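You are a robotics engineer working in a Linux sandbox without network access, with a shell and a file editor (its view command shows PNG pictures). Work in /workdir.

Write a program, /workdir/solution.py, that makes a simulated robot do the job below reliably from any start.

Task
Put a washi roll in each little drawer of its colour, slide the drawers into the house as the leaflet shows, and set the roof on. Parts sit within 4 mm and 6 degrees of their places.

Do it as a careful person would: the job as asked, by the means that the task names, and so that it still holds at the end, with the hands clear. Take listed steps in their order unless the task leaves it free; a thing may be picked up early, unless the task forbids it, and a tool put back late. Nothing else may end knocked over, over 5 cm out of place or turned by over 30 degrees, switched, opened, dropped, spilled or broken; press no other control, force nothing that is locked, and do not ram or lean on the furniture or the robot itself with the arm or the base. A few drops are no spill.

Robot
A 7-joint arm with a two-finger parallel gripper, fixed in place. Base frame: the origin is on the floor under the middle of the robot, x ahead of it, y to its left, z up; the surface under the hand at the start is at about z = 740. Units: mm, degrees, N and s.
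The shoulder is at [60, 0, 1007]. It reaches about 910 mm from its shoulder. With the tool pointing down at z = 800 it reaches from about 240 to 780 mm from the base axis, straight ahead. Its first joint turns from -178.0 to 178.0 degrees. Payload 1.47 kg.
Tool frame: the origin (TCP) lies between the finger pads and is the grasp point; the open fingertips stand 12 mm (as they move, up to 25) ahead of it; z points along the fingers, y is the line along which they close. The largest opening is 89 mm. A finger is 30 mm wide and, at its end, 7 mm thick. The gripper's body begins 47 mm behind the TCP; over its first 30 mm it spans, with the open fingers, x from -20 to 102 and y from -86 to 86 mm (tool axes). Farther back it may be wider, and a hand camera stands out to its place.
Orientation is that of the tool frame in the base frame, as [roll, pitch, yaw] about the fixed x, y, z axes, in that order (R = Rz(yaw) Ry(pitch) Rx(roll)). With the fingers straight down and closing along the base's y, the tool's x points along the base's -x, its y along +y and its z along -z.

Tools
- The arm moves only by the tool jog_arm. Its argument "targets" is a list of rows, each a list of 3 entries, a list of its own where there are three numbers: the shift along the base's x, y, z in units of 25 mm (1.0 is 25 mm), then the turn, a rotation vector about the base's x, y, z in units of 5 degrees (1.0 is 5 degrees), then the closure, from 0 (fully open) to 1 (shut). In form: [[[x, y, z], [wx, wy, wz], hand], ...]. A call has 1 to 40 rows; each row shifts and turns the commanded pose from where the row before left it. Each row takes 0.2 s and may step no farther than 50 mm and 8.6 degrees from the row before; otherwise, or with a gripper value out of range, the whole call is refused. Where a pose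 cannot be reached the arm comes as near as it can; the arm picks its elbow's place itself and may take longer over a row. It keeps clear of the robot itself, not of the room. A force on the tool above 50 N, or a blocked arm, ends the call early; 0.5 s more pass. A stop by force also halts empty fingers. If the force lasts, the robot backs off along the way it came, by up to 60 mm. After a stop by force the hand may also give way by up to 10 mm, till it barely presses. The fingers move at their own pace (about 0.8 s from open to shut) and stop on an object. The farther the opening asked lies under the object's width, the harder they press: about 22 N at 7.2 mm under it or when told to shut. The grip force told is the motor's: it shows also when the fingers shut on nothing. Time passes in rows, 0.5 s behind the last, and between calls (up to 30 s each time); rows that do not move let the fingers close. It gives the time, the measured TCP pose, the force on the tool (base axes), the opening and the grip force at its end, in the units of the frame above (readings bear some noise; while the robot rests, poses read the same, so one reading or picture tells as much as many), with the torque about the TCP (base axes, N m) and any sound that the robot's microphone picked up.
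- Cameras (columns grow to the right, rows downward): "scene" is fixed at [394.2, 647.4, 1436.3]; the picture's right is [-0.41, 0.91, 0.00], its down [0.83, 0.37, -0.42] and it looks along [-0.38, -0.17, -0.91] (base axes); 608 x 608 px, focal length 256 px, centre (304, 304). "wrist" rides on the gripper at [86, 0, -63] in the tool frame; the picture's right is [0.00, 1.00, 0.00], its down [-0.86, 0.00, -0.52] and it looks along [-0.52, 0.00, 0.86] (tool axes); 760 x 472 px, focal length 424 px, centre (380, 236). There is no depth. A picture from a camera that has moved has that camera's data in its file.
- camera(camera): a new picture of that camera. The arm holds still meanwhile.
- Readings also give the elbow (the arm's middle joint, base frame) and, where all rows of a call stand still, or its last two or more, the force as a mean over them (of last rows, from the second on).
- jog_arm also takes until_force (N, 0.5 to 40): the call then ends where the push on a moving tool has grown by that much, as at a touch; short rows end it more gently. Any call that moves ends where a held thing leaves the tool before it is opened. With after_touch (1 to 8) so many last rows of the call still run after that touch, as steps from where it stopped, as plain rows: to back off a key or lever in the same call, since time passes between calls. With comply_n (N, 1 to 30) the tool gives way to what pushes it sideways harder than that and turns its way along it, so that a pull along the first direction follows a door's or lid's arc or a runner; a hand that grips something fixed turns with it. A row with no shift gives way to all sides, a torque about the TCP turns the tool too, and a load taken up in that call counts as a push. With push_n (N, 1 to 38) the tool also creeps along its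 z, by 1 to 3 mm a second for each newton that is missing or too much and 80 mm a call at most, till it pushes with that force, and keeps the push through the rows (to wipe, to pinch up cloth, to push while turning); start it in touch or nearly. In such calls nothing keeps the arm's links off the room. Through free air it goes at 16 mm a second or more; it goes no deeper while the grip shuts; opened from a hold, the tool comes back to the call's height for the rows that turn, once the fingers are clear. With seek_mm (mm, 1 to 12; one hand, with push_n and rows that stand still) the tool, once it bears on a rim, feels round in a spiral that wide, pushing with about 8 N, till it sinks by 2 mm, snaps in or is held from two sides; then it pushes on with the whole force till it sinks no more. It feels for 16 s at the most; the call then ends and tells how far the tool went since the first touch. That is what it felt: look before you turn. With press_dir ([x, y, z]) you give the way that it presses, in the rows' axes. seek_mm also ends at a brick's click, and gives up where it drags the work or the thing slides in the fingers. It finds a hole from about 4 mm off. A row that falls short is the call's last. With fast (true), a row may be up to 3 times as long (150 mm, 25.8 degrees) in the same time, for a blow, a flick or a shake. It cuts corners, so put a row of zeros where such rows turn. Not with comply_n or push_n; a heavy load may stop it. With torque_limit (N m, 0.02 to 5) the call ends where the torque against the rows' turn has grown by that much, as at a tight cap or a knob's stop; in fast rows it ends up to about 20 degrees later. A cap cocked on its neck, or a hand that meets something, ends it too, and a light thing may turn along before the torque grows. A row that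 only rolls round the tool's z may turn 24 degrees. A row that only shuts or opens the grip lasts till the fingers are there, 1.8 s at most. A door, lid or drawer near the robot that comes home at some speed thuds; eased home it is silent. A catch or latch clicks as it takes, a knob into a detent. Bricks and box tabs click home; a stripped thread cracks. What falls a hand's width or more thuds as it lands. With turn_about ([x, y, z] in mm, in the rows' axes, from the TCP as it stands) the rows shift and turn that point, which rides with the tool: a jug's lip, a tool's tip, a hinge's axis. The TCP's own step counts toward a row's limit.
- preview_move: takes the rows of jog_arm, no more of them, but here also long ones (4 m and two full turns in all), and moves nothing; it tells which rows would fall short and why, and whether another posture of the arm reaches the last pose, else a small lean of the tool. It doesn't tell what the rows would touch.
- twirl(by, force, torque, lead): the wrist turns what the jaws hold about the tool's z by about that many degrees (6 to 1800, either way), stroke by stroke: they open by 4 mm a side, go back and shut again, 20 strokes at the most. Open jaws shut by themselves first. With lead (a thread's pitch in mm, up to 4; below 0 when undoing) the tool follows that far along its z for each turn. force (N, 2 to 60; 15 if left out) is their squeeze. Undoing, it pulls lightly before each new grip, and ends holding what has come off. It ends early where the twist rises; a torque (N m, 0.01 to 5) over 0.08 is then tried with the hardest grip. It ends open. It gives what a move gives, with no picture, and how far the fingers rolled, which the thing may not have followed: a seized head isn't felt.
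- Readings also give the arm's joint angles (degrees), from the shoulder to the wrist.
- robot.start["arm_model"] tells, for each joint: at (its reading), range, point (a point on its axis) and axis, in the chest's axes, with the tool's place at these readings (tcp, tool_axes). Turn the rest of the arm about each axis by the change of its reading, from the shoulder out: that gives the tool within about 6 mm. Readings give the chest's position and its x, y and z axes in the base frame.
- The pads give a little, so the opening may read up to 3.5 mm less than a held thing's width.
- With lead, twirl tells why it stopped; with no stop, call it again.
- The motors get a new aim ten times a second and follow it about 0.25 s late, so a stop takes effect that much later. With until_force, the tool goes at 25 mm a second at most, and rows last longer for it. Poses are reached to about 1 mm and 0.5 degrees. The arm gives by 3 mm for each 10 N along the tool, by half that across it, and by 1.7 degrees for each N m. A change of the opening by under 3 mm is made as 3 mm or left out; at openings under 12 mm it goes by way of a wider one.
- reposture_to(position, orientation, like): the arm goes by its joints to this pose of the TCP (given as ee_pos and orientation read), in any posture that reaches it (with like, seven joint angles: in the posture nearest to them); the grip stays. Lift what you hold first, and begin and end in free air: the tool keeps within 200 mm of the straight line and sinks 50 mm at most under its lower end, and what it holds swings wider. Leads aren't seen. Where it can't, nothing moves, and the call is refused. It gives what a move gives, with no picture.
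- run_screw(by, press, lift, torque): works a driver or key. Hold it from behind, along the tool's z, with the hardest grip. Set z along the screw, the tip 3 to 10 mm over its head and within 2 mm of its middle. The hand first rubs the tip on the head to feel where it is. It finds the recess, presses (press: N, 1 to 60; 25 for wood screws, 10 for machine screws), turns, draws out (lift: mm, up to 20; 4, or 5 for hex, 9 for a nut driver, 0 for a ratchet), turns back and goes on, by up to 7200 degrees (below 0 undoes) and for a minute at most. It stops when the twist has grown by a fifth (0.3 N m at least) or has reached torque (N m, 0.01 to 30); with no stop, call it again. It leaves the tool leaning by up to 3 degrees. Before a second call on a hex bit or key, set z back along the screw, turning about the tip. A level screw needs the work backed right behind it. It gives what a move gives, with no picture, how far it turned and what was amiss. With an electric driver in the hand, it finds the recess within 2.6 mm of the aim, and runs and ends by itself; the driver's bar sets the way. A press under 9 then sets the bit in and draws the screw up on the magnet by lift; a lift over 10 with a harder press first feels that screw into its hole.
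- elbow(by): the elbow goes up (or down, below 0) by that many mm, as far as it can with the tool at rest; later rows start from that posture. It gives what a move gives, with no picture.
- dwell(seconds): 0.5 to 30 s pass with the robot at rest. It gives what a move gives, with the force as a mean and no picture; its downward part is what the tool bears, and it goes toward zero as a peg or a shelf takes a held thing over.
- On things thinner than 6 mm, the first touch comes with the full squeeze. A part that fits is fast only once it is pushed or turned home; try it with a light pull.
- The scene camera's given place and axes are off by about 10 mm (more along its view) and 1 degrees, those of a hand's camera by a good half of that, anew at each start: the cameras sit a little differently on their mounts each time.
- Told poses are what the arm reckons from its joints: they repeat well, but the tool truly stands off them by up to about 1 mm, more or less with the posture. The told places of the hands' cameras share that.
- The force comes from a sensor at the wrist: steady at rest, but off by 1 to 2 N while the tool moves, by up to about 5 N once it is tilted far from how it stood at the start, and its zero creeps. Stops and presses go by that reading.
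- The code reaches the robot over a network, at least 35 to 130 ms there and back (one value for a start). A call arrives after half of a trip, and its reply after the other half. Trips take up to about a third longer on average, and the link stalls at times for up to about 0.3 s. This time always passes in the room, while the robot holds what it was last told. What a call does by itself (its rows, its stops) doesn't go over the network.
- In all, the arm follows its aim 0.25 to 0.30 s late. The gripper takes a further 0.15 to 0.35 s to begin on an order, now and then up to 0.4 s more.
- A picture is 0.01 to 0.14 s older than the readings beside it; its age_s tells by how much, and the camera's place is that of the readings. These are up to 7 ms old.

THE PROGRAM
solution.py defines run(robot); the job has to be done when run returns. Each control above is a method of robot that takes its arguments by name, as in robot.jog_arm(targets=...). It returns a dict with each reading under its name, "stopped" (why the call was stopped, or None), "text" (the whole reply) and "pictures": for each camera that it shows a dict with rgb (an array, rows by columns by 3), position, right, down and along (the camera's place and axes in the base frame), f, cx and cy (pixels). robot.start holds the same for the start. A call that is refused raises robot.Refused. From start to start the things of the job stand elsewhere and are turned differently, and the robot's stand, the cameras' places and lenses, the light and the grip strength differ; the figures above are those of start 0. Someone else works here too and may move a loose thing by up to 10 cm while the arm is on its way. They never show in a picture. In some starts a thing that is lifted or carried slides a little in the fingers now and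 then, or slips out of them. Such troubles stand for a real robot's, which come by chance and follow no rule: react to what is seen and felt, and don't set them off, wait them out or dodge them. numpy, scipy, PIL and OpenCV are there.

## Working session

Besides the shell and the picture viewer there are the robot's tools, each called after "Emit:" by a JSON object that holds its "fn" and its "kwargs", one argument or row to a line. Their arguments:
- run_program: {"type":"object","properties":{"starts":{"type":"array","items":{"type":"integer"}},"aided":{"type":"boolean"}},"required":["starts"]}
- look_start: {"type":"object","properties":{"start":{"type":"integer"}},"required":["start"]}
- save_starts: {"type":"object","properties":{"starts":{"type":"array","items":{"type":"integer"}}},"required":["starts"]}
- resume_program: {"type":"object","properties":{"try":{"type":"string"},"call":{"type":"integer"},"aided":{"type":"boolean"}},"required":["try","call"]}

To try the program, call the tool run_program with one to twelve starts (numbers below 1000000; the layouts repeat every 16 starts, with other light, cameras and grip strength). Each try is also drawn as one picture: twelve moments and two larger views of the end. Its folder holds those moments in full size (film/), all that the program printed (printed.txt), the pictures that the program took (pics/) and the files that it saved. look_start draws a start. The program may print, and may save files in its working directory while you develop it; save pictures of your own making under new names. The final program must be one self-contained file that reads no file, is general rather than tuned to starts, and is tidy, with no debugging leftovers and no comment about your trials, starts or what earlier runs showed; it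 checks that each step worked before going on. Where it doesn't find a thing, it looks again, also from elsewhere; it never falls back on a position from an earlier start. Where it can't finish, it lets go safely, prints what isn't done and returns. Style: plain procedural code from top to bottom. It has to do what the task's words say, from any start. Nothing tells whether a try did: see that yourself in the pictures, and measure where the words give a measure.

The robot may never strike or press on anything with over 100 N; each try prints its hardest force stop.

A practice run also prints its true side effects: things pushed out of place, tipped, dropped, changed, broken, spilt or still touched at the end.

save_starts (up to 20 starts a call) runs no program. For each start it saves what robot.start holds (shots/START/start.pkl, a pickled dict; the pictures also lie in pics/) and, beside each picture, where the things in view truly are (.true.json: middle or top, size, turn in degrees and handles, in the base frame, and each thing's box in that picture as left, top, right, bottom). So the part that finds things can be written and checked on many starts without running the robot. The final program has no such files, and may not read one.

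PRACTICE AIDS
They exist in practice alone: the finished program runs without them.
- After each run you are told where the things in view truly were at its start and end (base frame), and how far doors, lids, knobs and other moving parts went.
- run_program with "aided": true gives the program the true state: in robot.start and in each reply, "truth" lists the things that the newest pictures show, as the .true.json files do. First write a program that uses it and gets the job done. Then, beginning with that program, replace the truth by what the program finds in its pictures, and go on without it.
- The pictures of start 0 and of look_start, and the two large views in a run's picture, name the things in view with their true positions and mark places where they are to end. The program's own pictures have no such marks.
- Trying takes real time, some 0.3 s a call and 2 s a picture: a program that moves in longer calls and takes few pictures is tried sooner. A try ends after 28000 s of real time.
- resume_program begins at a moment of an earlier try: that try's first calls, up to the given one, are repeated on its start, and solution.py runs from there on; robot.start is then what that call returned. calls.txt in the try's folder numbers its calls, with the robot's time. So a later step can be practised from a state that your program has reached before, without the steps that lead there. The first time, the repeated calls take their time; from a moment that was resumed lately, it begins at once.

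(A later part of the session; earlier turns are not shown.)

```bash
cd /workdir; cat dev/meas.py; cat dev/lay.py; cat dev/tile.py; cat shots/0/pics/*wrist.true.json | head -60
```

```text
import numpy as np,cv2,json,glob,pickle
from scipy.spatial.transform import Rotation as Rot
from scipy.optimize import least_squares
from scipy.ndimage import map_coordinates
def load(f):
    j=json.load(open(f[:-4]+'.json')); im=cv2.imread(f)
    R=np.array([j['right'],j['down'],j['along']]).T
    return dict(name=f,bgr=im,img=cv2.GaussianBlur(im.astype(np.float32),(0,0),0.7),p=np.array(j['position']),R=Rot.from_matrix(R).as_matrix(),f=j['f'],c=np.array([j['cx'],j['cy']]))
def cam(v,he): return v['p']+v['R']@he[:3], v['R']@Rot.from_rotvec(he[3:6],degrees=True).as_matrix()
def proj(v,he,P):
    p,R=cam(v,he); q=(P-p)@R; xy=q[:,:2]/q[:,2:]
    if len(he)>6: xy=xy*(1+he[6]*0.01)*(1+he[7]*0.01*(xy**2).sum(1,keepdims=True))
    return v['c']-0.5+v['f']*xy
def hidden(P,eye,boxes):
    h=np.zeros(len(P),bool); d=eye-P; d=np.where(abs(d)<1e-9,1e-9,d)
    for lo,hi in boxes:
        a=(np.array(lo)+0.15-P)/d; b=(np.array(hi)-0.15-P)/d
        t0=np.minimum(a,b).max(1); t1=np.maximum(a,b).min(1)
        h|=(t1>np.maximum(t0,0))&(t0<1)
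    return h
def peaks(v,uv,n,rng):
    s=np.arange(-rng-1,rng+1.01,0.5); t=np.stack([-n[:,1],n[:,0]],1); pr=0
    for k in (-2,-1,0,1,2):
        q=(uv[:,None]+s[None,:,None]*n[:,None]+k*t[:,None]).astype(np.float32)
        pr=pr+cv2.remap(v['img'],q[...,0],q[...,1],cv2.INTER_LINEAR)/5
    g=np.linalg.norm(pr[:,2:]-pr[:,:-2],axis=2); s=s[1:-1]
    pk=(g[:,1:-1]>=g[:,2:])&(g[:,1:-1]>g[:,:-2])&(g[:,1:-1]>5)
    sc=np.where(pk,np.sqrt(g[:,1:-1])*np.exp(-0.5*(s[1:-1]/(0.6*rng))**2),0); i=sc.argmax(1)+1; r=np.arange(len(uv))
    a,b,c=g[r,i-1],g[r,i],g[r,i+1]
    return s[i]+0.25*(a-c)/np.minimum(a-2*b+c,-1e-6), sc.max(1)>0
def fit(views,model,x0,free,ranges,out=None,pri=None):
    # model(x)->list of objects (P,T,boxes,R,t); x['he0'..]
    x=dict(x0); he=lambda x:np.array([x['he%d'%i] for i in range(8)])
    for rng in ranges:
        obs=[]
        for v in views:
            eye=cam(v,he(x))[0]
            fing=cv2.dilate((v['bgr'].max(2)<60).astype(np.uint8),np.ones((7,7)))>0; fing[:340]=False; fing[:,215:545]=False
            for k,(P,T,B,R,t) in enumerate(model(x)):
                W=P@R.T+t; uv=proj(v,he(x),W); d=proj(v,he(x),W+0.1*T@R.T)-uv; L=np.linalg.norm(d,axis=1); d/=L[:,None]+1e-9; n=np.stack([-d[:,1],d[:,0]],1)
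                ok=~hidden(P,(eye-t)@R,B)&(uv>6).all(1)&(uv<[753,465]).all(1)&((W-eye)@v['R'][:,2]>30)
                ii=np.where(ok)[0]; ii=ii[~fing[uv[ii,1].astype(int),uv[ii,0].astype(int)]]
                if len(ii)<5: continue
                s,good=peaks(v,uv[ii],n[ii],rng); ii=ii[good]
                obs.append((v,k,ii,n[ii],uv[ii]+n[ii]*s[good,None]))
        def res(z):
            y=dict(x); y.update(zip(free,z)); M=model(y); h=he(y)
            r=[((proj(v,h,M[k][0][ii]@M[k][3].T+M[k][4])-q)*n).sum(1) for v,k,ii,n,q in obs]
            return np.concatenate(r+[0.02*(z-np.array([x0[k] for k in free]))])
        o=least_squares(res,[x[k] for k in free],loss='cauchy',f_scale=max(0.5,rng/5),max_nfev=15)
        x.update(zip(free,o.x)); print(rng,len(o.fun),'med',np.median(abs(o.fun)).round(3))
    print({k:round(float(x[k]),2) for k in free})
    if out:
        T=[]
        for v in views:
            im=cv2.resize(v['bgr'],None,fx=2,fy=2,interpolation=cv2.INTER_CUBIC); M=model(x); al=[]
            for w,k,ii,n,q in obs:
                if w is v:
                    uv=proj(v,he(x),M[k][0][ii]@M[k][3].T+M[k][4]); e=((uv-q)*n).sum(1); al.append(uv)
                    for a,b in zip(uv,e): cv2.circle(im,tuple(np.round((a*2+.5)*8).astype(int)),8,(0,255,0) if abs(b)<0.8 else (255,0,255),-1,cv2.LINE_AA,3)
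            cv2.imwrite(out+'_'+v['name'].split('/')[-1],im)
    return x
def segs(S):
    P=[];T=[]
    for a,b,n in S:
        a=np.array(a,float);b=np.array(b,float); u=((np.arange(n)+1)/(n+1))[:,None]
        P.append(a+(b-a)*u); T.append(np.tile((b-a)/np.linalg.norm(b-a),(n,1)))
    return np.vstack(P),np.vstack(T)
def rect(x0,x1,y0,y1,z,n=12,m=8): return [((x0,y0,z),(x1,y0,z),n),((x0,y1,z),(x1,y1,z),n),((x0,y0,z),(x0,y1,z),m),((x1,y0,z),(x1,y1,z),m)]
def Rz(a): return Rot.from_euler('z',a,degrees=True).as_matrix()
def house(x):
    g=lambda k:x['h'+k]
    W,D,H,B=g('W')/2,g('D')/2,g('H'),g('B'); bw,bd=g('bW')/2,g('bD')/2
    S=rect(-W,W,-D,D,H,30,10)+rect(-bw,bw,-bd,bd,0,30,10)+rect(-bw,bw,-bd,bd,B,30,10)[1:]
    S+=[((sx*W,sy*D,B),(sx*W,sy*D,H),14) for sx in(-1,1) for sy in(-1,1)]+[((sx*bw,sy*bd,0),(sx*bw,sy*bd,B),3) for sx in(-1,1) for sy in(-1,1)]
    for c in range(3):
        for r in range(3):
            x0=(c-1)*g('px')-g('cw')/2; x1=x0+g('cw'); z0=B+r*g('pz'); z1=z0+g('ch')
            S+=[((x0,-D,z0),(x0,-D,z1),5),((x1,-D,z0),(x1,-D,z1),5),((x0,-D,z1),(x1,-D,z1),8)]
            if r: S+=[((x0,-D,z0),(x1,-D,z0),8)]
    S+=rect(-g('sW')/2,g('sW')/2,-g('sD')/2+g('sy'),g('sD')/2+g('sy'),g('sH'),20,8)
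    P,T=segs(S)
    return (P,T,[((-W,-D,B),(W,D,H)),((-bw,-bd,0),(bw,bd,B)),((-g('sW')/2,-g('sD')/2,H),(g('sW')/2,g('sD')/2,g('sH')))],Rz(g('yaw')),np.array([g('x'),g('y'),g('z')]))
HOUSE=dict(hW=136,hD=52,hH=90,hB=12,hbW=138,hbD=53,hpx=44.7,hcw=43,hpz=26,hch=24,hsW=84,hsD=44,hsH=98,hsy=0,hz=740)
HE={'he%d'%i:0. for i in range(8)}
import pickle,numpy as np,cv2,json
def proj(p,P):
    d=P-p['position']; z=d@p['along']; return np.stack([p['cx']+p['f']*(d@p['right'])/z,p['cy']+p['f']*(d@p['down'])/z],-1)
tiles=[]
for i in range(16):
    s=pickle.load(open(f'shots/{i}/start.pkl','rb'))
    t=json.load(open(f'shots/{i}/pics/000_scene.true.json'))['things']
    rad=lambda x: np.hypot(x['centre'][0]-60,x['centre'][1]); az=lambda x: np.degrees(np.arctan2(x['centre'][1],x['centre'][0]-60))
    h=t[0]; T=[x for x in t if 'tray' in x['name']]; R=[x for x in t if 'roll' in x['name']]
    print(i,'house r%.0f az%.0f front-rel %.0f'%(rad(h),az(h),(h['yaw']-90-az(h)+180)%360-180),'| trays r %.0f..%.0f az %.0f..%.0f'%(min(map(rad,T)),max(map(rad,T)),min(map(az,T)),max(map(az,T))),'tilt',[x['tilt'] for x in T if x['tilt']],'| rolls r %.0f..%.0f az %.0f..%.0f'%(min(map(rad,R)),max(map(rad,R)),min(map(az,R)),max(map(az,R))),[x['tilt'] for x in R if x['tilt']],'start az %.0f'%np.degrees(np.arctan2(s['ee_pos'][1],s['ee_pos'][0]-60)))
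    a=np.radians(az(h)); e1=np.array([np.sin(a),-np.cos(a),0]); e2=np.array([np.cos(a),np.sin(a),0])
    U,V=np.meshgrid(np.arange(-600,600,2.5),np.arange(900,150,-2.5))
    P=np.array([60,0,750])+U[...,None]*e1+V[...,None]*e2
    uv=proj(s['pictures']['scene'],P).astype(np.float32)
    im=cv2.remap(s['pictures']['scene']['rgb'],uv[...,0],uv[...,1],cv2.INTER_LINEAR)[:,:,::-1].copy()
    cv2.circle(im,(240,360),int(720/2.5),(255,0,255),1)
    c=np.array(h['centre'])-[60,0,0]; f=np.array([np.sin(np.radians(h['yaw'])),-np.cos(np.radians(h['yaw'])),0])
    px=lambda q:(int((q@e1+600)/2.5),int((900-q@e2)/2.5))
    cv2.line(im,px(c),px(c+190*f),(255,0,0),2); cv2.putText(im,str(i),(5,25),0,0.8,(0,0,255),2)
    tiles.append(im)
cv2.imwrite('dev/t.png',np.vstack([np.hstack(tiles[k:k+4]) for k in range(0,16,4)]))
import sys,cv2,numpy as np
out=sys.argv[1]; nc=int(sys.argv[2]); sc=float(sys.argv[3]); fs=sys.argv[4:]
ims=[cv2.imread(f) for f in fs]
ims=[cv2.resize(i,None,fx=sc,fy=sc,interpolation=cv2.INTER_CUBIC if sc>1 else cv2.INTER_AREA) for i in ims]
for i,f in zip(ims,fs): cv2.putText(i,f.split('/')[-1][:-4],(3,14),0,0.5,(255,0,255),1)
h=max(i.shape[0] for i in ims); w=max(i.shape[1] for i in ims)
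ims=[cv2.copyMakeBorder(i,0,h-i.shape[0],0,w-i.shape[1],0) for i in ims]
while len(ims)%nc: ims.append(np.zeros_like(ims[0]))
cv2.imwrite(out,np.vstack([np.hstack(ims[k:k+nc]) for k in range(0,len(ims),nc)]))
{"time_s": 0.0, "things": [{"name": "drawer house", "centre": [172.0, 600.0, 789.0], "size": [138.0, 53.0, 98.0], "yaw": -29.0, "tilt": 0, "foot_top_z": [740.0, 838.0], "box": [414, 232, 557, 403]}, {"name": "teal matchbox tray", "centre": [-209.0, 467.0, 757.0], "size": [42.0, 61.0, 22.0], "yaw": 111.0, "tilt": 0, "foot_top_z": [746.0, 768.0]}, {"name": "teal washi roll", "centre": [477.0, 493.0, 753.0], "size": [30.0, 30.0, 15.0], "yaw": 105.0, "tilt": 0, "foot_top_z": [746.0, 761.0], "box": [359, 454, 381, 472]}, {"name": "yellow matchbox tray", "centre": [-4.0, 496.0, 757.0], "size": [42.0, 61.0, 22.0], "yaw": 176.0, "tilt": 0, "foot_top_z": [746.0, 768.0], "box": [331, 103, 405, 164]}, {"name": "yellow washi roll", "centre": [432.0, 406.0, 751.0], "size": [30.0, 30.0, 15.0], "yaw": 91.0, "tilt": 15, "foot_top_z": [740.0, 763.0], "box": [294, 432, 319, 457]}, {"name": "pink matchbox tray", "centre": [-96.0, 646.0, 757.0], "size": [42.0, 61.0, 22.0], "yaw": -1.0, "tilt": 0, "foot_top_z": [746.0, 768.0], "box": [529, 0, 624, 45]}, {"name": "pink washi roll", "centre": [530.0, 625.0, 753.0], "size": [30.0, 30.0, 15.0], "yaw": -95.0, "tilt": 0, "foot_top_z": [746.0, 761.0]}, {"name": "yellow matchbox tray", "centre": [-248.0, 543.0, 757.0], "size": [42.0, 61.0, 22.0], "yaw": 79.0, "tilt": 0, "foot_top_z": [746.0, 768.0]}, {"name": "yellow washi roll", "centre": [368.0, 595.0, 753.0], "size": [30.0, 30.0, 15.0], "yaw": 124.0, "tilt": 0, "foot_top_z": [746.0, 761.0], "box": [436, 404, 461, 429]}, {"name": "pink matchbox tray", "centre": [-176.0, 647.0, 757.0], "size":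 [42.0, 61.0, 22.0], "yaw": -1.0, "tilt": 0, "foot_top_z": [746.0, 768.0]}, {"name": "pink washi roll", "centre": [563.0, 441.0, 753.0], "size": [30.0, 30.0, 15.0], "yaw": -111.0, "tilt": 0, "foot_top_z": [746.0, 761.0]}, {"name": "teal matchbox tray", "centre": [-118.0, 448.0, 757.0], "size": [42.0, 61.0, 22.0], "yaw": -83.0, "tilt": 0, "foot_top_z": [746.0, 768.0], "box": [271, 0, 337, 28]}, {"name": "teal washi roll", "centre": [539.0, 492.0, 753.0], "size": [30.0, 30.0, 15.0], "yaw": -170.0, "tilt": 0, "foot_top_z": [746.0, 761.0]}, {"name": "pink matchbox tray", "centre": [-98.0, 551.0, 757.0], "size": [42.0, 61.0, 22.0], "yaw": -1.0, "tilt": 0, "foot_top_z": [746.0, 768.0], "box": [400, 0, 489, 42]}, {"name": "pink washi roll", "centre": [495.0, 403.0, 751.0], "size": [30.0, 30.0, 15.0], "yaw": -106.0, "tilt": 15, "foot_top_z": [739.0, 763.0], "box": [297, 459, 320, 472]}, {"name": "teal matchbox tray", "centre": [-16.0, 403.0, 757.0], "size": [42.0, 61.0, 22.0], "yaw": 107.0, "tilt": 0, "foot_top_z": [746.0, 768.0], "box": [212, 73, 291, 156]}]}
```

```bash
cd /workdir; python dev/lay.py; ls runs/006_start0/pics | head -60; cat runs/006_start0/printed.txt | cut -c1-260
```

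```text
0 house r610 az79 front-rel 162 | trays r 410..689 az 97..120 tilt [] | rolls r 551..782 az 41..63 [15, 15] start az 99
1 house r565 az81 front-rel 144 | trays r 387..662 az 96..116 tilt [] | rolls r 458..770 az 34..61 [23, 15] start az 103
2 house r514 az78 front-rel 80 | trays r 387..636 az 91..125 tilt [] | rolls r 489..815 az 33..57 [21] start az 16
3 house r576 az85 front-rel 107 | trays r 426..701 az 94..126 tilt [11] | rolls r 491..811 az 39..66 [16] start az 82
4 house r474 az-29 front-rel -25 | trays r 220..507 az -5..47 tilt [] | rolls r 439..731 az -70..-51 [15, 14] start az -47
5 house r442 az-33 front-rel 16 | trays r 227..474 az -8..33 tilt [11] | rolls r 429..738 az -73..-48 [16, 15] start az -98
6 house r467 az77 front-rel 67 | trays r 340..616 az 103..139 tilt [9] | rolls r 396..650 az 40..67 [21, 21, 24, 16] start az 42
7 house r570 az80 front-rel 49 | trays r 398..624 az 91..113 tilt [9] | rolls r 545..792 az 37..57 [] start az 75
8 house r504 az73 front-rel -41 | trays r 368..615 az 97..135 tilt [12] | rolls r 453..685 az 33..65 [] start az 41
9 house r567 az83 front-rel 179 | trays r 396..653 az 101..134 tilt [] | rolls r 422..646 az 37..66 [24] start az 85
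10 house r531 az77 front-rel 42 | trays r 377..624 az 93..122 tilt [13] | rolls r 534..733 az 33..63 [17, 15] start az 18
11 house r384 az-15 front-rel -88 | trays r 249..550 az 5..53 tilt [9, 9] | rolls r 477..610 az -67..-30 [17, 16] start az -72
12 house r472 az73 front-rel -115 | trays r 351..604 az 98..138 tilt [12, 12, 14] | rolls r 517..701 az 34..66 [19, 20] start az 96
13 house r504 az76 front-rel -107 | trays r 328..579 az 94..124 tilt [10] | rolls r 445..709 az 30..56 [17, 15, 23] start az 93
14 house r493 az74 front-rel 4 | trays r 329..606 az 97..116 tilt [12] | rolls r 402..726 az 32..55 [17, 19] start az 79
15 house r613 az52 front-rel 36 | trays r 509..759 az 63..88 tilt [12] | rolls r 497..684 az 5..34 [15] start az 22
000_scene.json
000_scene.png
000_wrist.json
000_wrist.png
005_wrist.json
005_wrist.png
007_wrist.json
007_wrist.png
009_wrist.json
009_wrist.png
012_wrist.json
012_wrist.png
014_wrist.json
014_wrist.png
016_wrist.json
016_wrist.png
018_wrist.json
018_wrist.png
020_wrist.json
020_wrist.png
023_wrist.json
023_wrist.png
025_wrist.json
025_wrist.png
028_wrist.json
028_wrist.png
030_wrist.json
030_wrist.png
033_wrist.json
033_wrist.png
035_wrist.json
035_wrist.png
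040_wrist.json
040_wrist.png
045_wrist.json
045_wrist.png
050_wrist.json
050_wrist.png
055_wrist.json
055_wrist.png
060_wrist.json
060_wrist.png
064_wrist.json
064_wrist.png
069_wrist.json
069_wrist.png
{'stopped': None, 'text': 'would fall short: row 2 (row 2: the arm is stretched; short by 328.0 mm and 0.0 degrees; no clear posture reaches the last pose from here)', 'would fall short': 'row 2 (row 2: the arm is stretched; short by 328.0 mm and 0.0 degrees; 
{'stopped': None, 'text': 'every row is in reach', 'every row is in reach': '', 'truth': [{'name': 'drawer house', 'centre': [172.0, 600.0, 789.0], 'size': [138.0, 53.0, 98.0], 'yaw': -29.0, 'tilt': 0, 'foot_top_z': [740.0, 838.0]}, {'name': 'teal matchbox tra
move [ 548.3  253.4 1061.4] err [ 1.  -1.2 -1. ] [0.1 0.3 0.3] [42.8, -10.9, -15.4, 130.3, -6.0, 20.4, 4.0] F [0.3, 0.4, 0.2] t 5.7
move [ 314.7  487.7 1061.4] err [-0.1 -0.9 -0.9] [-0.3 -0.1 -0.2] [60.7, -10.7, 1.7, 130.5, -0.1, 20.3, 0.3] F [-0.3, 0.2, 0.3] t 8.1
move [ -11.1  545.6 1061.4] err [-0.3 -1.5 -1.5] [-0.1 -0.2 -0.1] [82.6, -11.1, 14.7, 130.7, 6.5, 20.2, -4.7] F [0.1, 0.5, 0.4] t 10.6
  SHORT None ["joints allow a turn about the tool's z of: [0.0, -190.0]"]
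move [-311.2  406.1 1061.4] err [22.2  8.8 -1. ] [ 0.1 -0.1 -2.7] [174.6, -16.4, -43.3, 130.9, -27.6, 22.9, 20.5] F [-0.1, 0.6, 0.2] t 14.4
  SHORT None ["joints allow a turn about the tool's z of: [120.0, -190.0]"]
move [-232.8  209.4 1071.7] err [-48.7 182.7  -9.6] [  5.5   5.8 -12.8] [170.0, -20.3, -37.5, 133.9, -27.4, 25.1, 19.3] F [-0.2, 0.9, 0.3] t 15.3
  SHORT None ["joints allow a turn about the tool's z of: [120.0, -190.0]"]
move [ -59.7  339.5 1071.7] err [-222.    52.7   -9.8] [ 7.   4.  21.9] [169.9, -20.3, -37.5, 133.9, -27.4, 25.0, 19.5] F [-0.1, 0.5, 0.4] t 16.2
  SHORT None ["joints allow a turn about the tool's z of: [120.0, -190.0]"]
move [ 156.7  346.8 1071.7] err [-438.3   45.4   -9.7] [ 8.1  1.9 56.9] [169.9, -20.3, -37.5, 133.9, -27.4, 25.0, 19.5] F [0.0, 0.5, 0.4] t 17.1
  SHORT None ["joints allow a turn about the tool's z of: [120.0, -190.0]"]
move [ 338.1  228.6 1071.7] err [-619.7  163.6   -9.7] [ 8.9 -0.7 91.8] [169.9, -20.3, -37.5, 133.9, -27.4, 25.0, 19.5] F [0.0, 0.5, 0.4] t 17.9
move [194.1 537.2 919.7] err [ 1.2 -1.2  0.8] [-0.   0.1  0.2] [117.7, 15.5, -47.5, 114.7, 29.0, 46.1, 124.0] F [0.2, 0.2, 0.1] t 25.4
move [157.6 602.7 936. ] err [1.7 0.5 2.1] [0.  0.1 0.1] [114.9, 36.3, -38.1, 81.1, 1.7, 70.0, 92.3] F [0.1, 0.4, -0.1] t 28.4
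move [201.  633.9 929.4] err [ 1.  -0.3  1.7] [0.1 0.2 0.4] [85.6, 44.9, -16.6, 58.4, 13.9, 82.7, 21.1] F [0.0, 0.4, -0.1] t 31.3
move [184.7 563.9 931.4] err [ 0.3 -0.2  2.3] [ 0.  -0.4  0.1] [78.4, 9.1, -4.2, 120.3, 35.9, 30.1, -63.4] F [0.0, 0.4, -0.1] t 34.3
move [106.6 612.2 919.7] err [ 0.9 -0.4  3.5] [0.  0.1 0.2] [94.3, 32.6, -4.9, 79.9, -12.8, 70.9, -74.8] F [0.3, 0.0, -0.2] t 37.8
move [165.9 592.9 936.5] err [-0.1 -1.4  2.3] [-0.1 -0.1  0.2] [72.6, 35.7, 8.2, 70.9, 0.1, 82.4, -150.0] F [0.2, -0.1, 0.6] t 40.6
move [-190.7  474.   895.7] err [ 0.3 -2.3  2. ] [-0.2 -0.1  0. ] [109.3, 15.9, 5.6, 109.1, 10.3, 55.0, 87.7] F [0.3, 0.4, 0.1] t 48.1
move [ -2.6 515.5 895.7] err [-1.  -2.1  2.9] [-0.3 -0.1  0.1] [91.7, 20.5, 5.4, 100.3, -0.1, 69.4, 10.8] F [0.0, 0.5, -0.1] t 52.7
move [-96.3 626.4 895.7] err [-1.1 -2.2  2.5] [ 0.1 -0.2  0.1] [78.3, 34.8, 34.3, 89.1, -27.5, 54.0, -148.1] F [0.4, 0.6, -0.1] t 60.0
move [-228.8  539.3  895.7] err [-1.1 -2.9  2.4] [-0.3  0.2  0.2] [110.0, 26.2, 6.9, 95.4, 6.5, 52.8, 123.3] F [1.1, 0.4, 0.1] t 69.6
move [432. 406. 890.] err [ 0.  -2.   1.5] [-0.1  0.2  0.2] [54.9, 19.5, -8.5, 104.7, 3.5, 56.2, -2.7] F [0.5, -0.2, -0.1] t 75.6
move [495. 403. 890.] err [-0.2 -1.7  1.5] [-0.1  0.1 -0. ] [52.2, 27.8, -11.6, 92.8, 6.2, 60.2, -4.0] F [0.3, 0.7, 0.2] t 78.7
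move [477. 493. 892.] err [ 0.5 -2.   1.4] [-0.1  0.1 -0.1] [54.3, 38.7, -6.9, 74.6, 4.7, 67.1, -2.7] F [0.2, 0.2, 0.3] t 82.7
move [477. 493. 897.] err [-0.4 -2.9  0.9] [-0.1  0.1 -0.1] [53.9, 38.2, -6.3, 74.6, 4.2, 67.6, -2.4] F [0.1, -0.1, -0.3] t 84.7
```

View /workdir/dev/t.png

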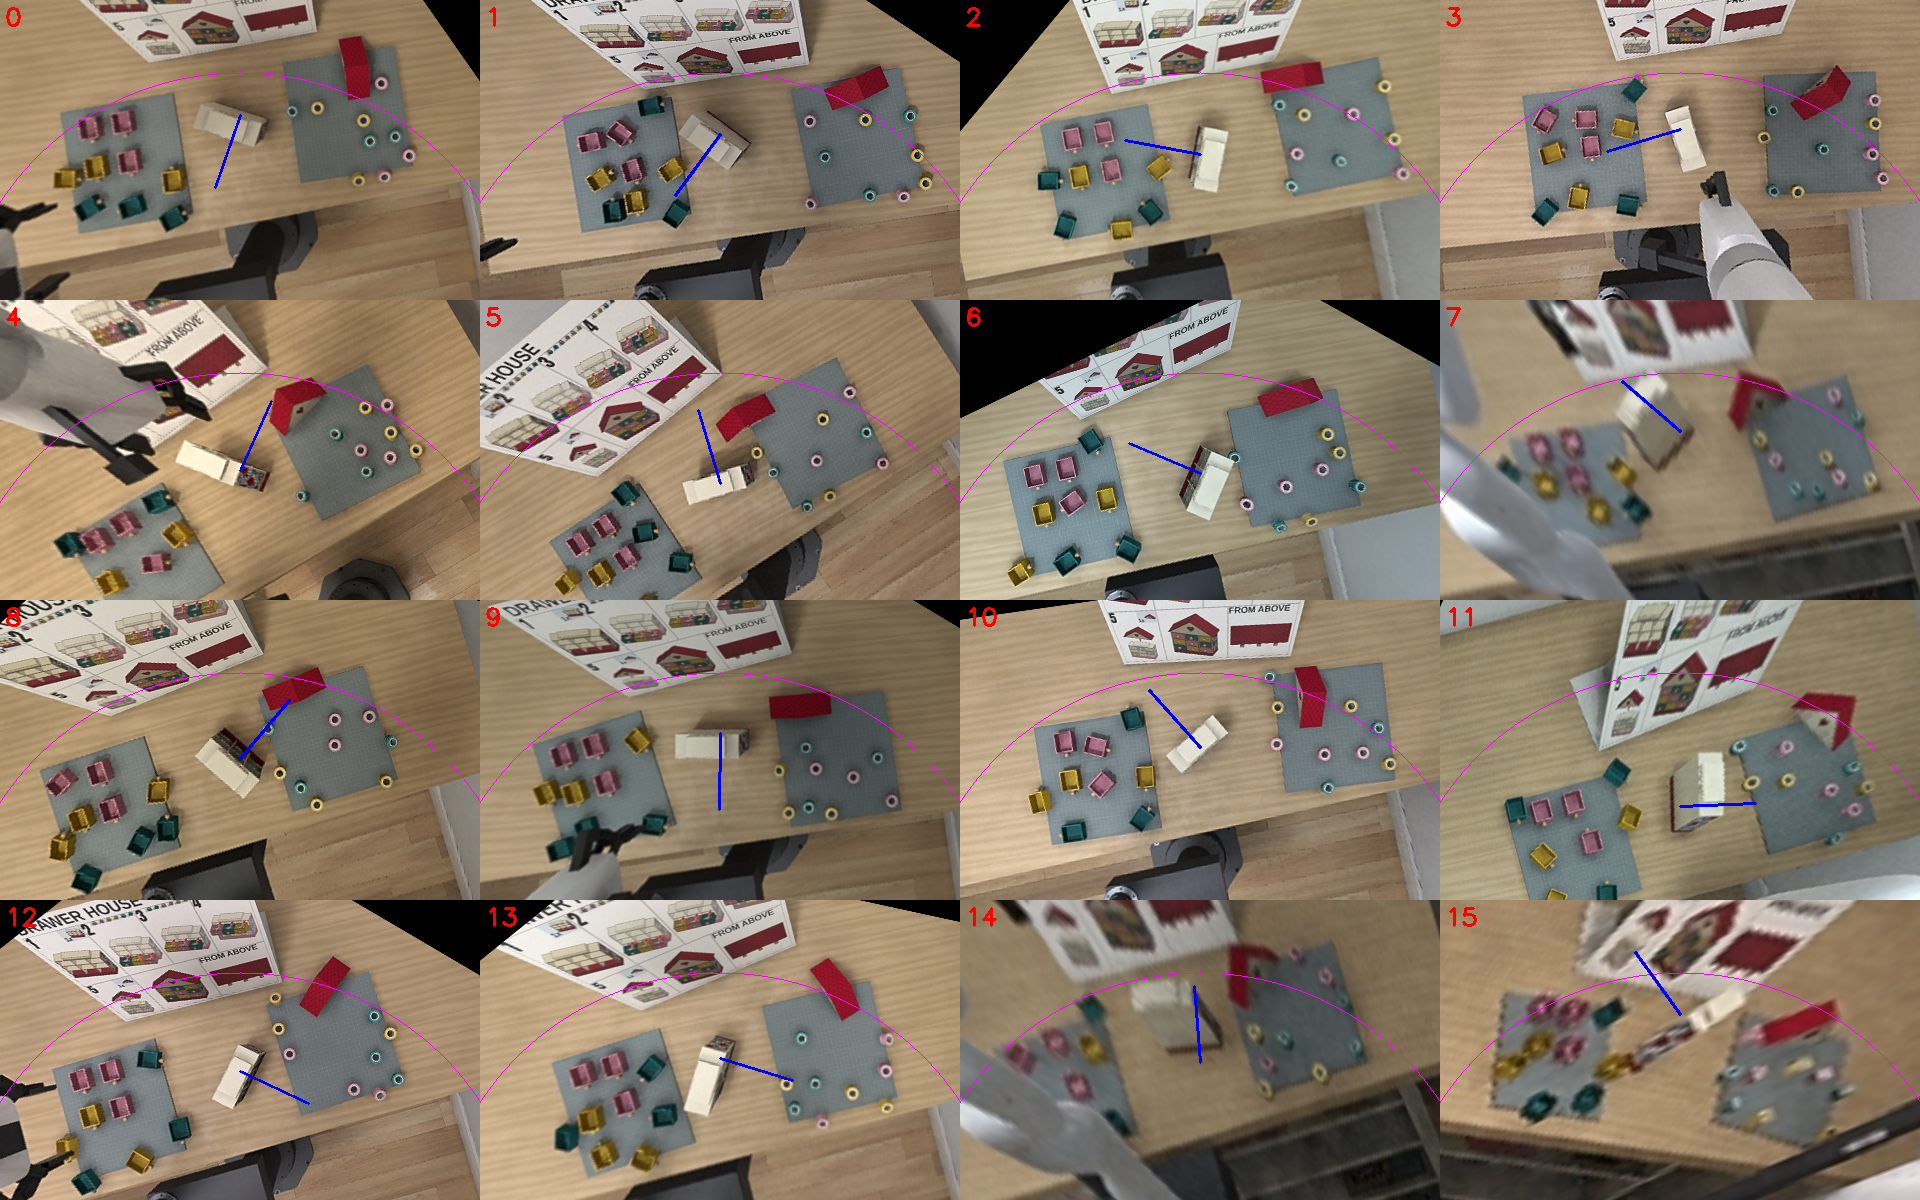

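View /workdir/start0/pics/000_scene.png

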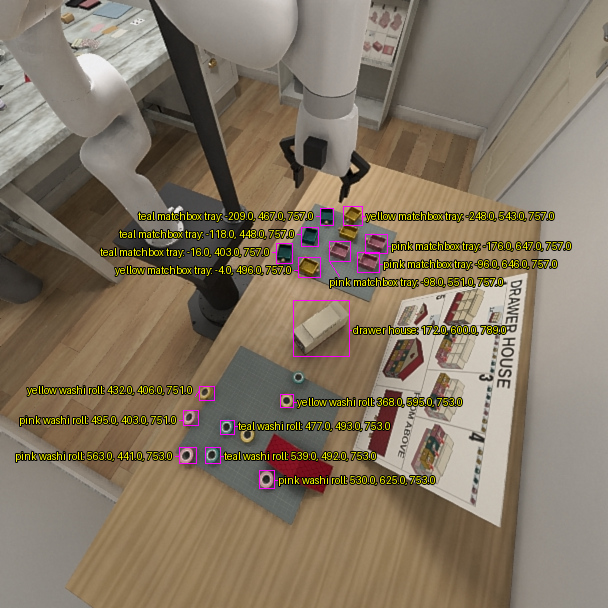

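```bash
cd /workdir; cat > dev/base.py <<'EOF'
import numpy as np, cv2, time, pickle, os, sys
from scipy.spatial.transform import Rotation as Rot
FLIP=np.diag([1.,-1,-1])
S=np.array([60,0,1007.])
def pose_of(r):
    return np.array(r['ee_pos'],float), Rot.from_euler('xyz', r['orientation'], degrees=True).as_matrix()
def Rz(a): return Rot.from_euler('z',a,degrees=True).as_matrix()
def down(yaw, tilt=0.0):
    return Rz(yaw)@FLIP@Rot.from_euler('y',tilt,degrees=True).as_matrix()
def wrap(a): return (a+180)%360-180
def az(p): return np.degrees(np.arctan2(p[1],p[0]-60))
def pol(r,t,z): return np.array([60+r*np.cos(np.radians(t)),r*np.sin(np.radians(t)),z])
def stretch(p,R):
    z=R[:,2]; F=p-247*z-S; u=F-(F@z)*z; return np.linalg.norm(F-76*u/np.linalg.norm(u))
def split(R):
    q=Rot.from_matrix(R@FLIP).as_quat(); yaw=np.degrees(2*np.arctan2(q[2],q[3]))
    return yaw,Rot.from_matrix(FLIP@Rz(-yaw)@R).as_rotvec(degrees=True)
def cam_pose(target,yaw,dist,tilt):
    R=down(yaw,tilt); return np.array(target,float)-R@np.array([-0.5176,0,0.8555])*dist-R@np.array([86,0,-63]),R
class Arm:
    def __init__(s,robot):
        s.r=robot; s.last=robot.start; s.p,s.R=pose_of(robot.start); s.g=0.0
    def rows(s,way,step=40,side=0):
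        p0,R0=s.p,s.R; j7=s.last['joint angles'][6]; rows=[]
        for p,R in way:
            p=np.array(p,float); y0,a0=split(R0); y1,a1=split(R)
            r0=wrap(az(p0)-y0); r0+=360*round((j7-r0)/360); r1=wrap(az(p)-y1)
            if abs(r1)>165: r1+=360*round(((side*180 or r0)-r1)/360) if (side or abs(r0)>90) else 0
            y0=az(p0)-r0; y1=az(p0)+wrap(az(p)-az(p0))-r1
            n=int(max(1,np.ceil(np.linalg.norm(p-p0)/step),np.ceil((abs(y1-y0)+np.linalg.norm(a1-a0))/8))); Q=R0
            for k in range(1,n+1):
                u=k/n; N=Rz(y0+(y1-y0)*u)@FLIP@Rot.from_rotvec(a0+(a1-a0)*u,degrees=True).as_matrix()
                rows.append([list((p-p0)/n/25),list(Rot.from_matrix(N@Q.T).as_rotvec(degrees=True)/5),s.g]); Q=N
            p0,R0,j7=p,R,r1
        return rows
    def preview(s,way):
        rows=s.rows(way); k=int(np.ceil(len(rows)/40)); m=[]
        for i in range(0,len(rows),k):
            Q=Rot.identity()
            for r in rows[i:i+k]: Q=Rot.from_rotvec(np.array(r[1])*5,degrees=True)*Q
            m.append([list(np.sum([r[0] for r in rows[i:i+k]],0)),list(Q.as_rotvec(degrees=True)/5),s.g])
        return s.r.preview_move(targets=m)['text'],len(m)
    def move(s,p,R=None,g=None,step=40,side=0,hold=0,quiet=False,**kw):
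        p=np.array(p,float); R=s.R if R is None else R
        if g is not None: s.g=g
        rows=s.rows([(p,R)],step,side)+[[[0,0,0],[0,0,0],s.g]]*hold
        for i in range(0,len(rows),40):
            s.last=s.r.jog_arm(targets=rows[i:i+40],**kw)
        q,Q=s.p,s.R=pose_of(s.last); e=Rot.from_matrix(Q@R.T).as_rotvec(degrees=True)
        if np.linalg.norm(q-p)>5 or np.linalg.norm(e)>3 or s.last['stopped']: print('  SHORT',s.last['stopped'],[l for l in s.last['text'].split('\n')[10:] if 'chest' not in l],np.round(q-p))
        if not quiet: print('move',np.round(p,1),'err',np.round(q-p,1),np.round(e,1),s.last['joint angles'],'el',s.last['elbow'],'t',s.last['clock'])
        return s.last
EOF
cp dev/base.py solution.py; cat >> solution.py <<'EOF'
def run(robot):
    a=Arm(robot); T=robot.start['truth']
    home=(pol(480,95,900),down(95)); a.move(*home)
    dr=sorted([t for t in T if 'tray' in t['name']],key=lambda t:-az(t['centre']))[:2]
    for t in dr:
        c=np.array(t['centre']); yaw=t['yaw']-90
        print('drawer az %.0f r %.0f rho %.0f'%(az(c),np.hypot(c[0]-60,c[1]),wrap(az(c)-yaw)))
        for tilt in (-12,0,15):
            R=down(yaw,tilt); p=c+[0,0,15]
            print(' ',tilt,a.preview([(a.p,R),(p+[0,0,110],R),(p,R),(p+[0,0,110],R),(a.p,R)]))
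        R=down(yaw,0); a.move(a.p,R,quiet=True); a.move(p+[0,0,110],R); a.move(p+[0,0,40],R); a.move(p+[0,0,110],R,quiet=True); a.move(home[0],R); a.move(*home,quiet=True)
    for r in (350,450,550,650):
        out=[]
        for t in range(115,155,5):
            out.append('ok' if 'every' in a.preview([(pol(r,t,880),down(t)),(pol(r,t,770),down(t)),(pol(r,t,880),down(t)),home])[0] else '--')
        print(r,out)
EOF
```

```text
(no output)
```

Emit:
{"fn": "run_program", "kwargs": {
  "starts": [6,12],
  "aided": true
}}

```text
start 6: the program ran to its end; ended at 30 s after 51 calls; force stops 0; side effects: none; picture: runs/007_start6/film.png
truly, at the start (base frame, mm): drawer house middle [166.0, 455.0, 789.0], turned -126.0 degrees; teal matchbox tray middle [-198.0, 323.0, 757.0], turned 113.0 degrees; teal washi roll middle [330.0, 290.0, 752.0], turned 56.0 degrees; yellow matchbox tray middle [-72.0, 447.0, 757.0], turned 0.0 degrees; yellow washi roll middle [406.0, 288.0, 752.0], turned -153.0 degrees; pink matchbox tray middle [-153.0, 542.0, 757.0], turned 0.0 degrees; pink washi roll middle [263.0, 362.0, 753.0], turned 128.0 degrees; yellow matchbox tray middle [-317.0, 322.0, 756.0], turned 113.0 degrees; yellow washi roll middle [491.0, 487.0, 753.0], turned -15.0 degrees; pink matchbox tray middle [-233.0, 542.0, 757.0], turned 0.0 degrees; pink washi roll middle [364.0, 384.0, 753.0], turned -125.0 degrees; teal matchbox tray middle [-79.0, 592.0, 757.0], turned 20.0 degrees; teal washi roll middle [260.0, 479.0, 751.0], turned 80.0 degrees; pink matchbox tray middle [-161.0, 460.0, 757.0], turned -66.0 degrees; pink washi roll middle [459.0, 406.0, 753.0], turned -177.0 degrees; teal matchbox tray middle [-52.0, 321.0,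 757.0], turned -130.0 degrees
truly, at the end (base frame, mm): drawer house middle [166.0, 455.0, 789.0], turned -126.0 degrees; teal matchbox tray middle [-198.0, 323.0, 757.0], turned 113.0 degrees; teal washi roll middle [330.0, 290.0, 752.0], turned 56.0 degrees; yellow matchbox tray middle [-72.0, 447.0, 757.0], turned 0.0 degrees; yellow washi roll middle [406.0, 288.0, 752.0], turned -153.0 degrees; pink matchbox tray middle [-153.0, 542.0, 757.0], turned 0.0 degrees; pink washi roll middle [263.0, 362.0, 753.0], turned 128.0 degrees; yellow matchbox tray middle [-317.0, 322.0, 756.0], turned 113.0 degrees; yellow washi roll middle [491.0, 487.0, 753.0], turned -15.0 degrees; pink matchbox tray middle [-233.0, 542.0, 757.0], turned 0.0 degrees; pink washi roll middle [364.0, 384.0, 753.0], turned -125.0 degrees; teal matchbox tray middle [-79.0, 592.0, 757.0], turned 20.0 degrees; teal washi roll middle [260.0, 479.0, 751.0], turned 80.0 degrees; pink matchbox tray middle [-161.0, 460.0, 757.0], turned -66.0 degrees; pink washi roll middle [459.0, 406.0, 753.0], turned -177.0 degrees; teal matchbox tray middle [-52.0, 321.0, 757.0], turned -130.0 degrees
move [ 18.2 478.2 900. ] err [ 0.1 -0.2 -0.5] [ 0.1  0.  -0. ] [62.3, 7.5, 33.6, 121.1, -5.2, 52.7, 3.8] el [71.9, 86.0, 1291.9] t 3.2
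drawer az 139 r 496 rho 116
  -12 ('every row is in reach', 37)
  0 ('every row is in reach', 36)
  15 ('every row is in reach', 37)
move [-317.  322.  881.] err [-0.8 -0.7 -0.9] [ 0.2  0.1 -0.3] [73.4, 31.5, 73.9, 116.8, -36.0, 59.0, 142.4] el [59.1, 173.0, 1249.0] t 9.4
move [-317.  322.  811.] err [0.  0.5 0.5] [-0.3 -0.3  0.3] [81.0, 36.8, 63.2, 118.8, -42.7, 51.9, 145.5] el [43.8, 199.0, 1228.0] t 10.4
move [ 18.2 478.2 900. ] err [-0.9  0.2  0.4] [-0.1  0.3  0.2] [20.5, 36.0, 84.7, 118.2, -40.0, 64.4, 100.6] el [207.0, 111.1, 1241.0] t 14.0
drawer az 129 r 413 rho 106
  -12 ('every row is in reach', 31)
  0 ('every row is in reach', 30)
  15 ('every row is in reach', 31)
move [-198.  323.  882.] err [0.3 0.9 0.5] [-0.1 -0.4 -0.1] [32.4, 24.6, 99.5, 134.5, -30.7, 54.3, 129.2] el [128.9, 105.0, 1277.1] t 21.4
move [-198.  323.  812.] err [-0.7 -0.7  0.4] [ 0.   0.2 -0.1] [50.5, 23.6, 77.3, 138.3, -35.5, 41.8, 131.7] el [102.1, 130.9, 1271.1] t 22.5
move [ 18.2 478.2 900. ] err [ 0.6  0.1 -0.6] [-0.1  0.1 -0.1] [20.6, 34.4, 83.8, 118.5, -38.8, 63.5, 100.0] el [200.9, 109.0, 1245.9] t 25.5
350 ['ok', 'ok', 'ok', 'ok', 'ok', '--', '--', '--']
450 ['ok', 'ok', 'ok', 'ok', 'ok', 'ok', 'ok', 'ok']
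550 ['ok', 'ok', 'ok', 'ok', 'ok', 'ok', 'ok', 'ok']
650 ['ok', 'ok', 'ok', 'ok', 'ok', 'ok', 'ok', 'ok']

start 12: the program ran to its end; ended at 51 s after 52 calls; force stops 0; side effects: none; picture: runs/007_start12/film.png
truly, at the start (base frame, mm): drawer house middle [198.0, 451.0, 789.0], turned 48.0 degrees; teal matchbox tray middle [-262.0, 290.0, 756.0], turned 10.0 degrees; teal washi roll middle [555.0, 497.0, 753.0], turned 92.0 degrees; yellow matchbox tray middle [-112.0, 306.0, 757.0], turned 45.0 degrees; yellow washi roll middle [328.0, 609.0, 752.0], turned 150.0 degrees; pink matchbox tray middle [-125.0, 543.0, 757.0], turned 1.0 degrees; pink washi roll middle [323.0, 464.0, 753.0], turned 78.0 degrees; yellow matchbox tray middle [-290.0, 384.0, 756.0], turned -11.0 degrees; yellow washi roll middle [314.0, 533.0, 753.0], turned -88.0 degrees; pink matchbox tray middle [-205.0, 543.0, 757.0], turned 1.0 degrees; pink washi roll middle [513.0, 303.0, 752.0], turned 84.0 degrees; teal matchbox tray middle [-20.0, 548.0, 757.0], turned 68.0 degrees; teal washi roll middle [529.0, 396.0, 753.0], turned 105.0 degrees; pink matchbox tray middle [-124.0, 448.0, 757.0], turned 1.0 degrees; pink washi roll middle [454.0, 334.0, 753.0], turned -95.0 degrees; teal matchbox tray middle [2.0, 352.0, 756.0], turned -3.0 degrees
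truly, at the end (base frame, mm): drawer house middle [198.0, 451.0, 789.0], turned 48.0 degrees; teal matchbox tray middle [-262.0, 290.0, 756.0], turned 10.0 degrees; teal washi roll middle [555.0, 497.0, 753.0], turned 92.0 degrees; yellow matchbox tray middle [-112.0, 306.0, 757.0], turned 45.0 degrees; yellow washi roll middle [328.0, 609.0, 752.0], turned 150.0 degrees; pink matchbox tray middle [-125.0, 543.0, 757.0], turned 1.0 degrees; pink washi roll middle [323.0, 464.0, 753.0], turned 78.0 degrees; yellow washi roll middle [314.0, 533.0, 753.0], turned -88.0 degrees; pink matchbox tray middle [-205.0, 543.0, 757.0], turned 1.0 degrees; pink washi roll middle [513.0, 303.0, 752.0], turned 84.0 degrees; teal matchbox tray middle [-20.0, 548.0, 757.0], turned 68.0 degrees; teal washi roll middle [529.0, 396.0, 753.0], turned 105.0 degrees; pink matchbox tray middle [-124.0, 448.0, 757.0], turned 1.0 degrees; pink washi roll middle [454.0, 334.0, 753.0], turned -95.0 degrees; teal matchbox tray middle [2.0, 352.0, 756.0], turned -3.0 degrees; teal washi roll middle [568.0, 327.0, 753.0], turned 86.0 degrees
move [ 18.2 478.2 900. ] err [ 0.4 -0.5  0.5] [-0.   0.2 -0.1] [92.7, 6.2, 2.2, 120.9, -0.1, 52.9, 0.2] el [54.2, 83.9, 1293.0] t 2.8
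drawer az 138 r 433 rho -142
  -12 ('every row is in reach', 28)
  0 ("would fall short: row 17, 18, 19, 20, 21, 22, 23, 24, 25, 26, 27 (row 17: the arm would meet the robot's body; short by 21.0 mm and 23.0 degrees; another posture of the arm reaches the last pose)", 28)
  15 ("would fall short: row 20, 21, 22, 23, 24, 25, 26, 27, 28 (row 20: the arm would meet the robot's body; short by 11.0 mm and 12.0 degrees; another posture of the arm reaches the last pose)", 28)
  SHORT None ["joints allow a turn about the tool's z of: [0.0, -160.0]"] [115.  76.   8.]
move [-262.  290.  881.] err [114.6  76.3   8.3] [ 1.000e-01 -2.000e-01 -1.481e+02] [169.5, -4.9, -49.5, 134.1, -4.9, 49.3, -8.6] el [59.0, 40.9, 1302.0] t 16.3
  SHORT None ["joints allow a turn about the tool's z of: [0.0, -160.0]"] [115.  76.  78.]
move [-262.  290.  811.] err [114.6  76.3  78.3] [ 1.000e-01 -1.000e-01 -1.481e+02] [169.5, -4.9, -49.5, 134.1, -4.9, 49.3, -8.5] el [59.0, 40.9, 1302.0] t 17.1
  SHORT None ["joints allow a turn about the tool's z of: [0.0, -160.0]"] [115.  76.   8.]
move [ 18.2 478.2 900. ] err [ 0.  -0.6  0.6] [-0.1 -0.   0. ] [141.9, 9.4, -48.5, 120.7, 8.7, 53.4, 168.6] el [19.9, 81.1, 1289.9] t 24.0
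drawer az 132 r 520 rho -127
  -12 ('every row is in reach', 24)
  0 ('every row is in reach', 23)
  15 ('every row is in reach', 24)
move [-290.  384.  881.] err [-0.3  0.3  0.4] [ 0.  -0.3 -0.2] [82.9, 24.4, 54.8, 111.8, -24.2, 56.2, -109.5] el [35.9, 152.9, 1260.9] t 37.7
move [-290.  384.  811.] err [-0.1 -0.6 -0.1] [-0.3  0.3 -0.1] [86.9, 31.6, 49.2, 114.9, -31.8, 47.9, -104.8] el [30.2, 184.7, 1237.9] t 38.8
move [ 18.2 478.2 900. ] err [-0.1 -0.1  0.1] [-0.3 -0.   0. ] [42.9, 10.9, 54.1, 120.4, -10.9, 54.0, -155.9] el [94.0, 88.8, 1288.9] t 42.3
350 ['ok', 'ok', 'ok', 'ok', '--', '--', '--', '--']
450 ['ok', 'ok', 'ok', 'ok', 'ok', 'ok', 'ok', 'ok']
550 ['ok', 'ok', 'ok', 'ok', 'ok', 'ok', 'ok', 'ok']
650 ['ok', 'ok', 'ok', 'ok', 'ok', 'ok', 'ok', 'ok']
```

```bash
cd /workdir
cp dev/base.py solution.py; cat >> solution.py <<'EOF'
def run(robot):
    a=Arm(robot); T=robot.start['truth']; H=np.array(T[0]['centre']); ah=az(H); log=[]
    def shot(tag):
        r=robot.camera(camera='wrist'); log.append(dict(tag=tag,pic=r['pictures']['wrist'],tool=pose_of(a.last),opening=a.last['opening'],truth=r['truth']))
    def eye(e,yaw,tilt):
        R=down(yaw,tilt); return e-R@np.array([86,0,-63]),R
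    k=0
    for t in sorted({min(ah+d,108) for d in (-38,0,35,70)}):
        for tilt in ([15,45]+([72] if t==ah else []))[::(1 if k%2==0 else -1)]:
            a.move(*eye(pol(530,t,1160),t,tilt),quiet=True); shot('survey' if tilt<60 else 'leaflet')
        k+=1
    a.move(pol(480,ah,980),down(ah),quiet=True)
    for rho,t in((150,-15),(90,20),(30,-15),(-30,30),(-90,-15),(-150,10)):
        for tilt in range(t,40,5):
            p,R=cam_pose(H+[0,0,10],ah-rho,230,tilt)
            if stretch(p,R)<625: a.move(p,R,quiet=True); shot('calib'); break
    dr=sorted([t for t in T if 'tray' in t['name']],key=lambda t:-t['tilt'])[:4]; ro=sorted([t for t in T if 'roll' in t['name']],key=lambda t:-t['tilt'])[:3]
    for t in dr+ro:
        c=np.array(t['centre']); yaw=t['yaw']-90 if 'tray' in t['name'] else az(c)
        for tilt in ([-10,0,10,-20] if 'tray' in t['name'] else [0,10,20,30]):
            R=down(yaw,tilt); p=c+[0,0,72]-R[:,2]*22+(R[:,0]*[16,16,0] if 'tray' in t['name'] else 0)
            if stretch(p+[0,0,45],R)<628:
                a.move(np.r_[a.p[:2],max(a.p[2],895)],quiet=True)
                if 'every' not in a.preview([(p+[0,0,45],R)])[0]:
                    robot.elbow(by=200); a.last=robot.dwell(seconds=0.5); a.p,a.R=pose_of(a.last)
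                    ok='every' in a.preview([(p+[0,0,45],R)])[0]; print('elbow',ok)
                    if not ok: break
                a.move(p+[0,0,45],R,g=0.35 if 'tray' in t['name'] else 0.5,quiet=True); a.move(p,quiet=True); shot(t['name']); break
    a.move(a.p+[0,0,50],quiet=True)
    for l in log: l['pic']['rgb']=cv2.imencode('.png',l['pic']['rgb'])[1]
    pickle.dump(log,open('log.pkl','wb'))
EOF
```

```text
(no output)
```

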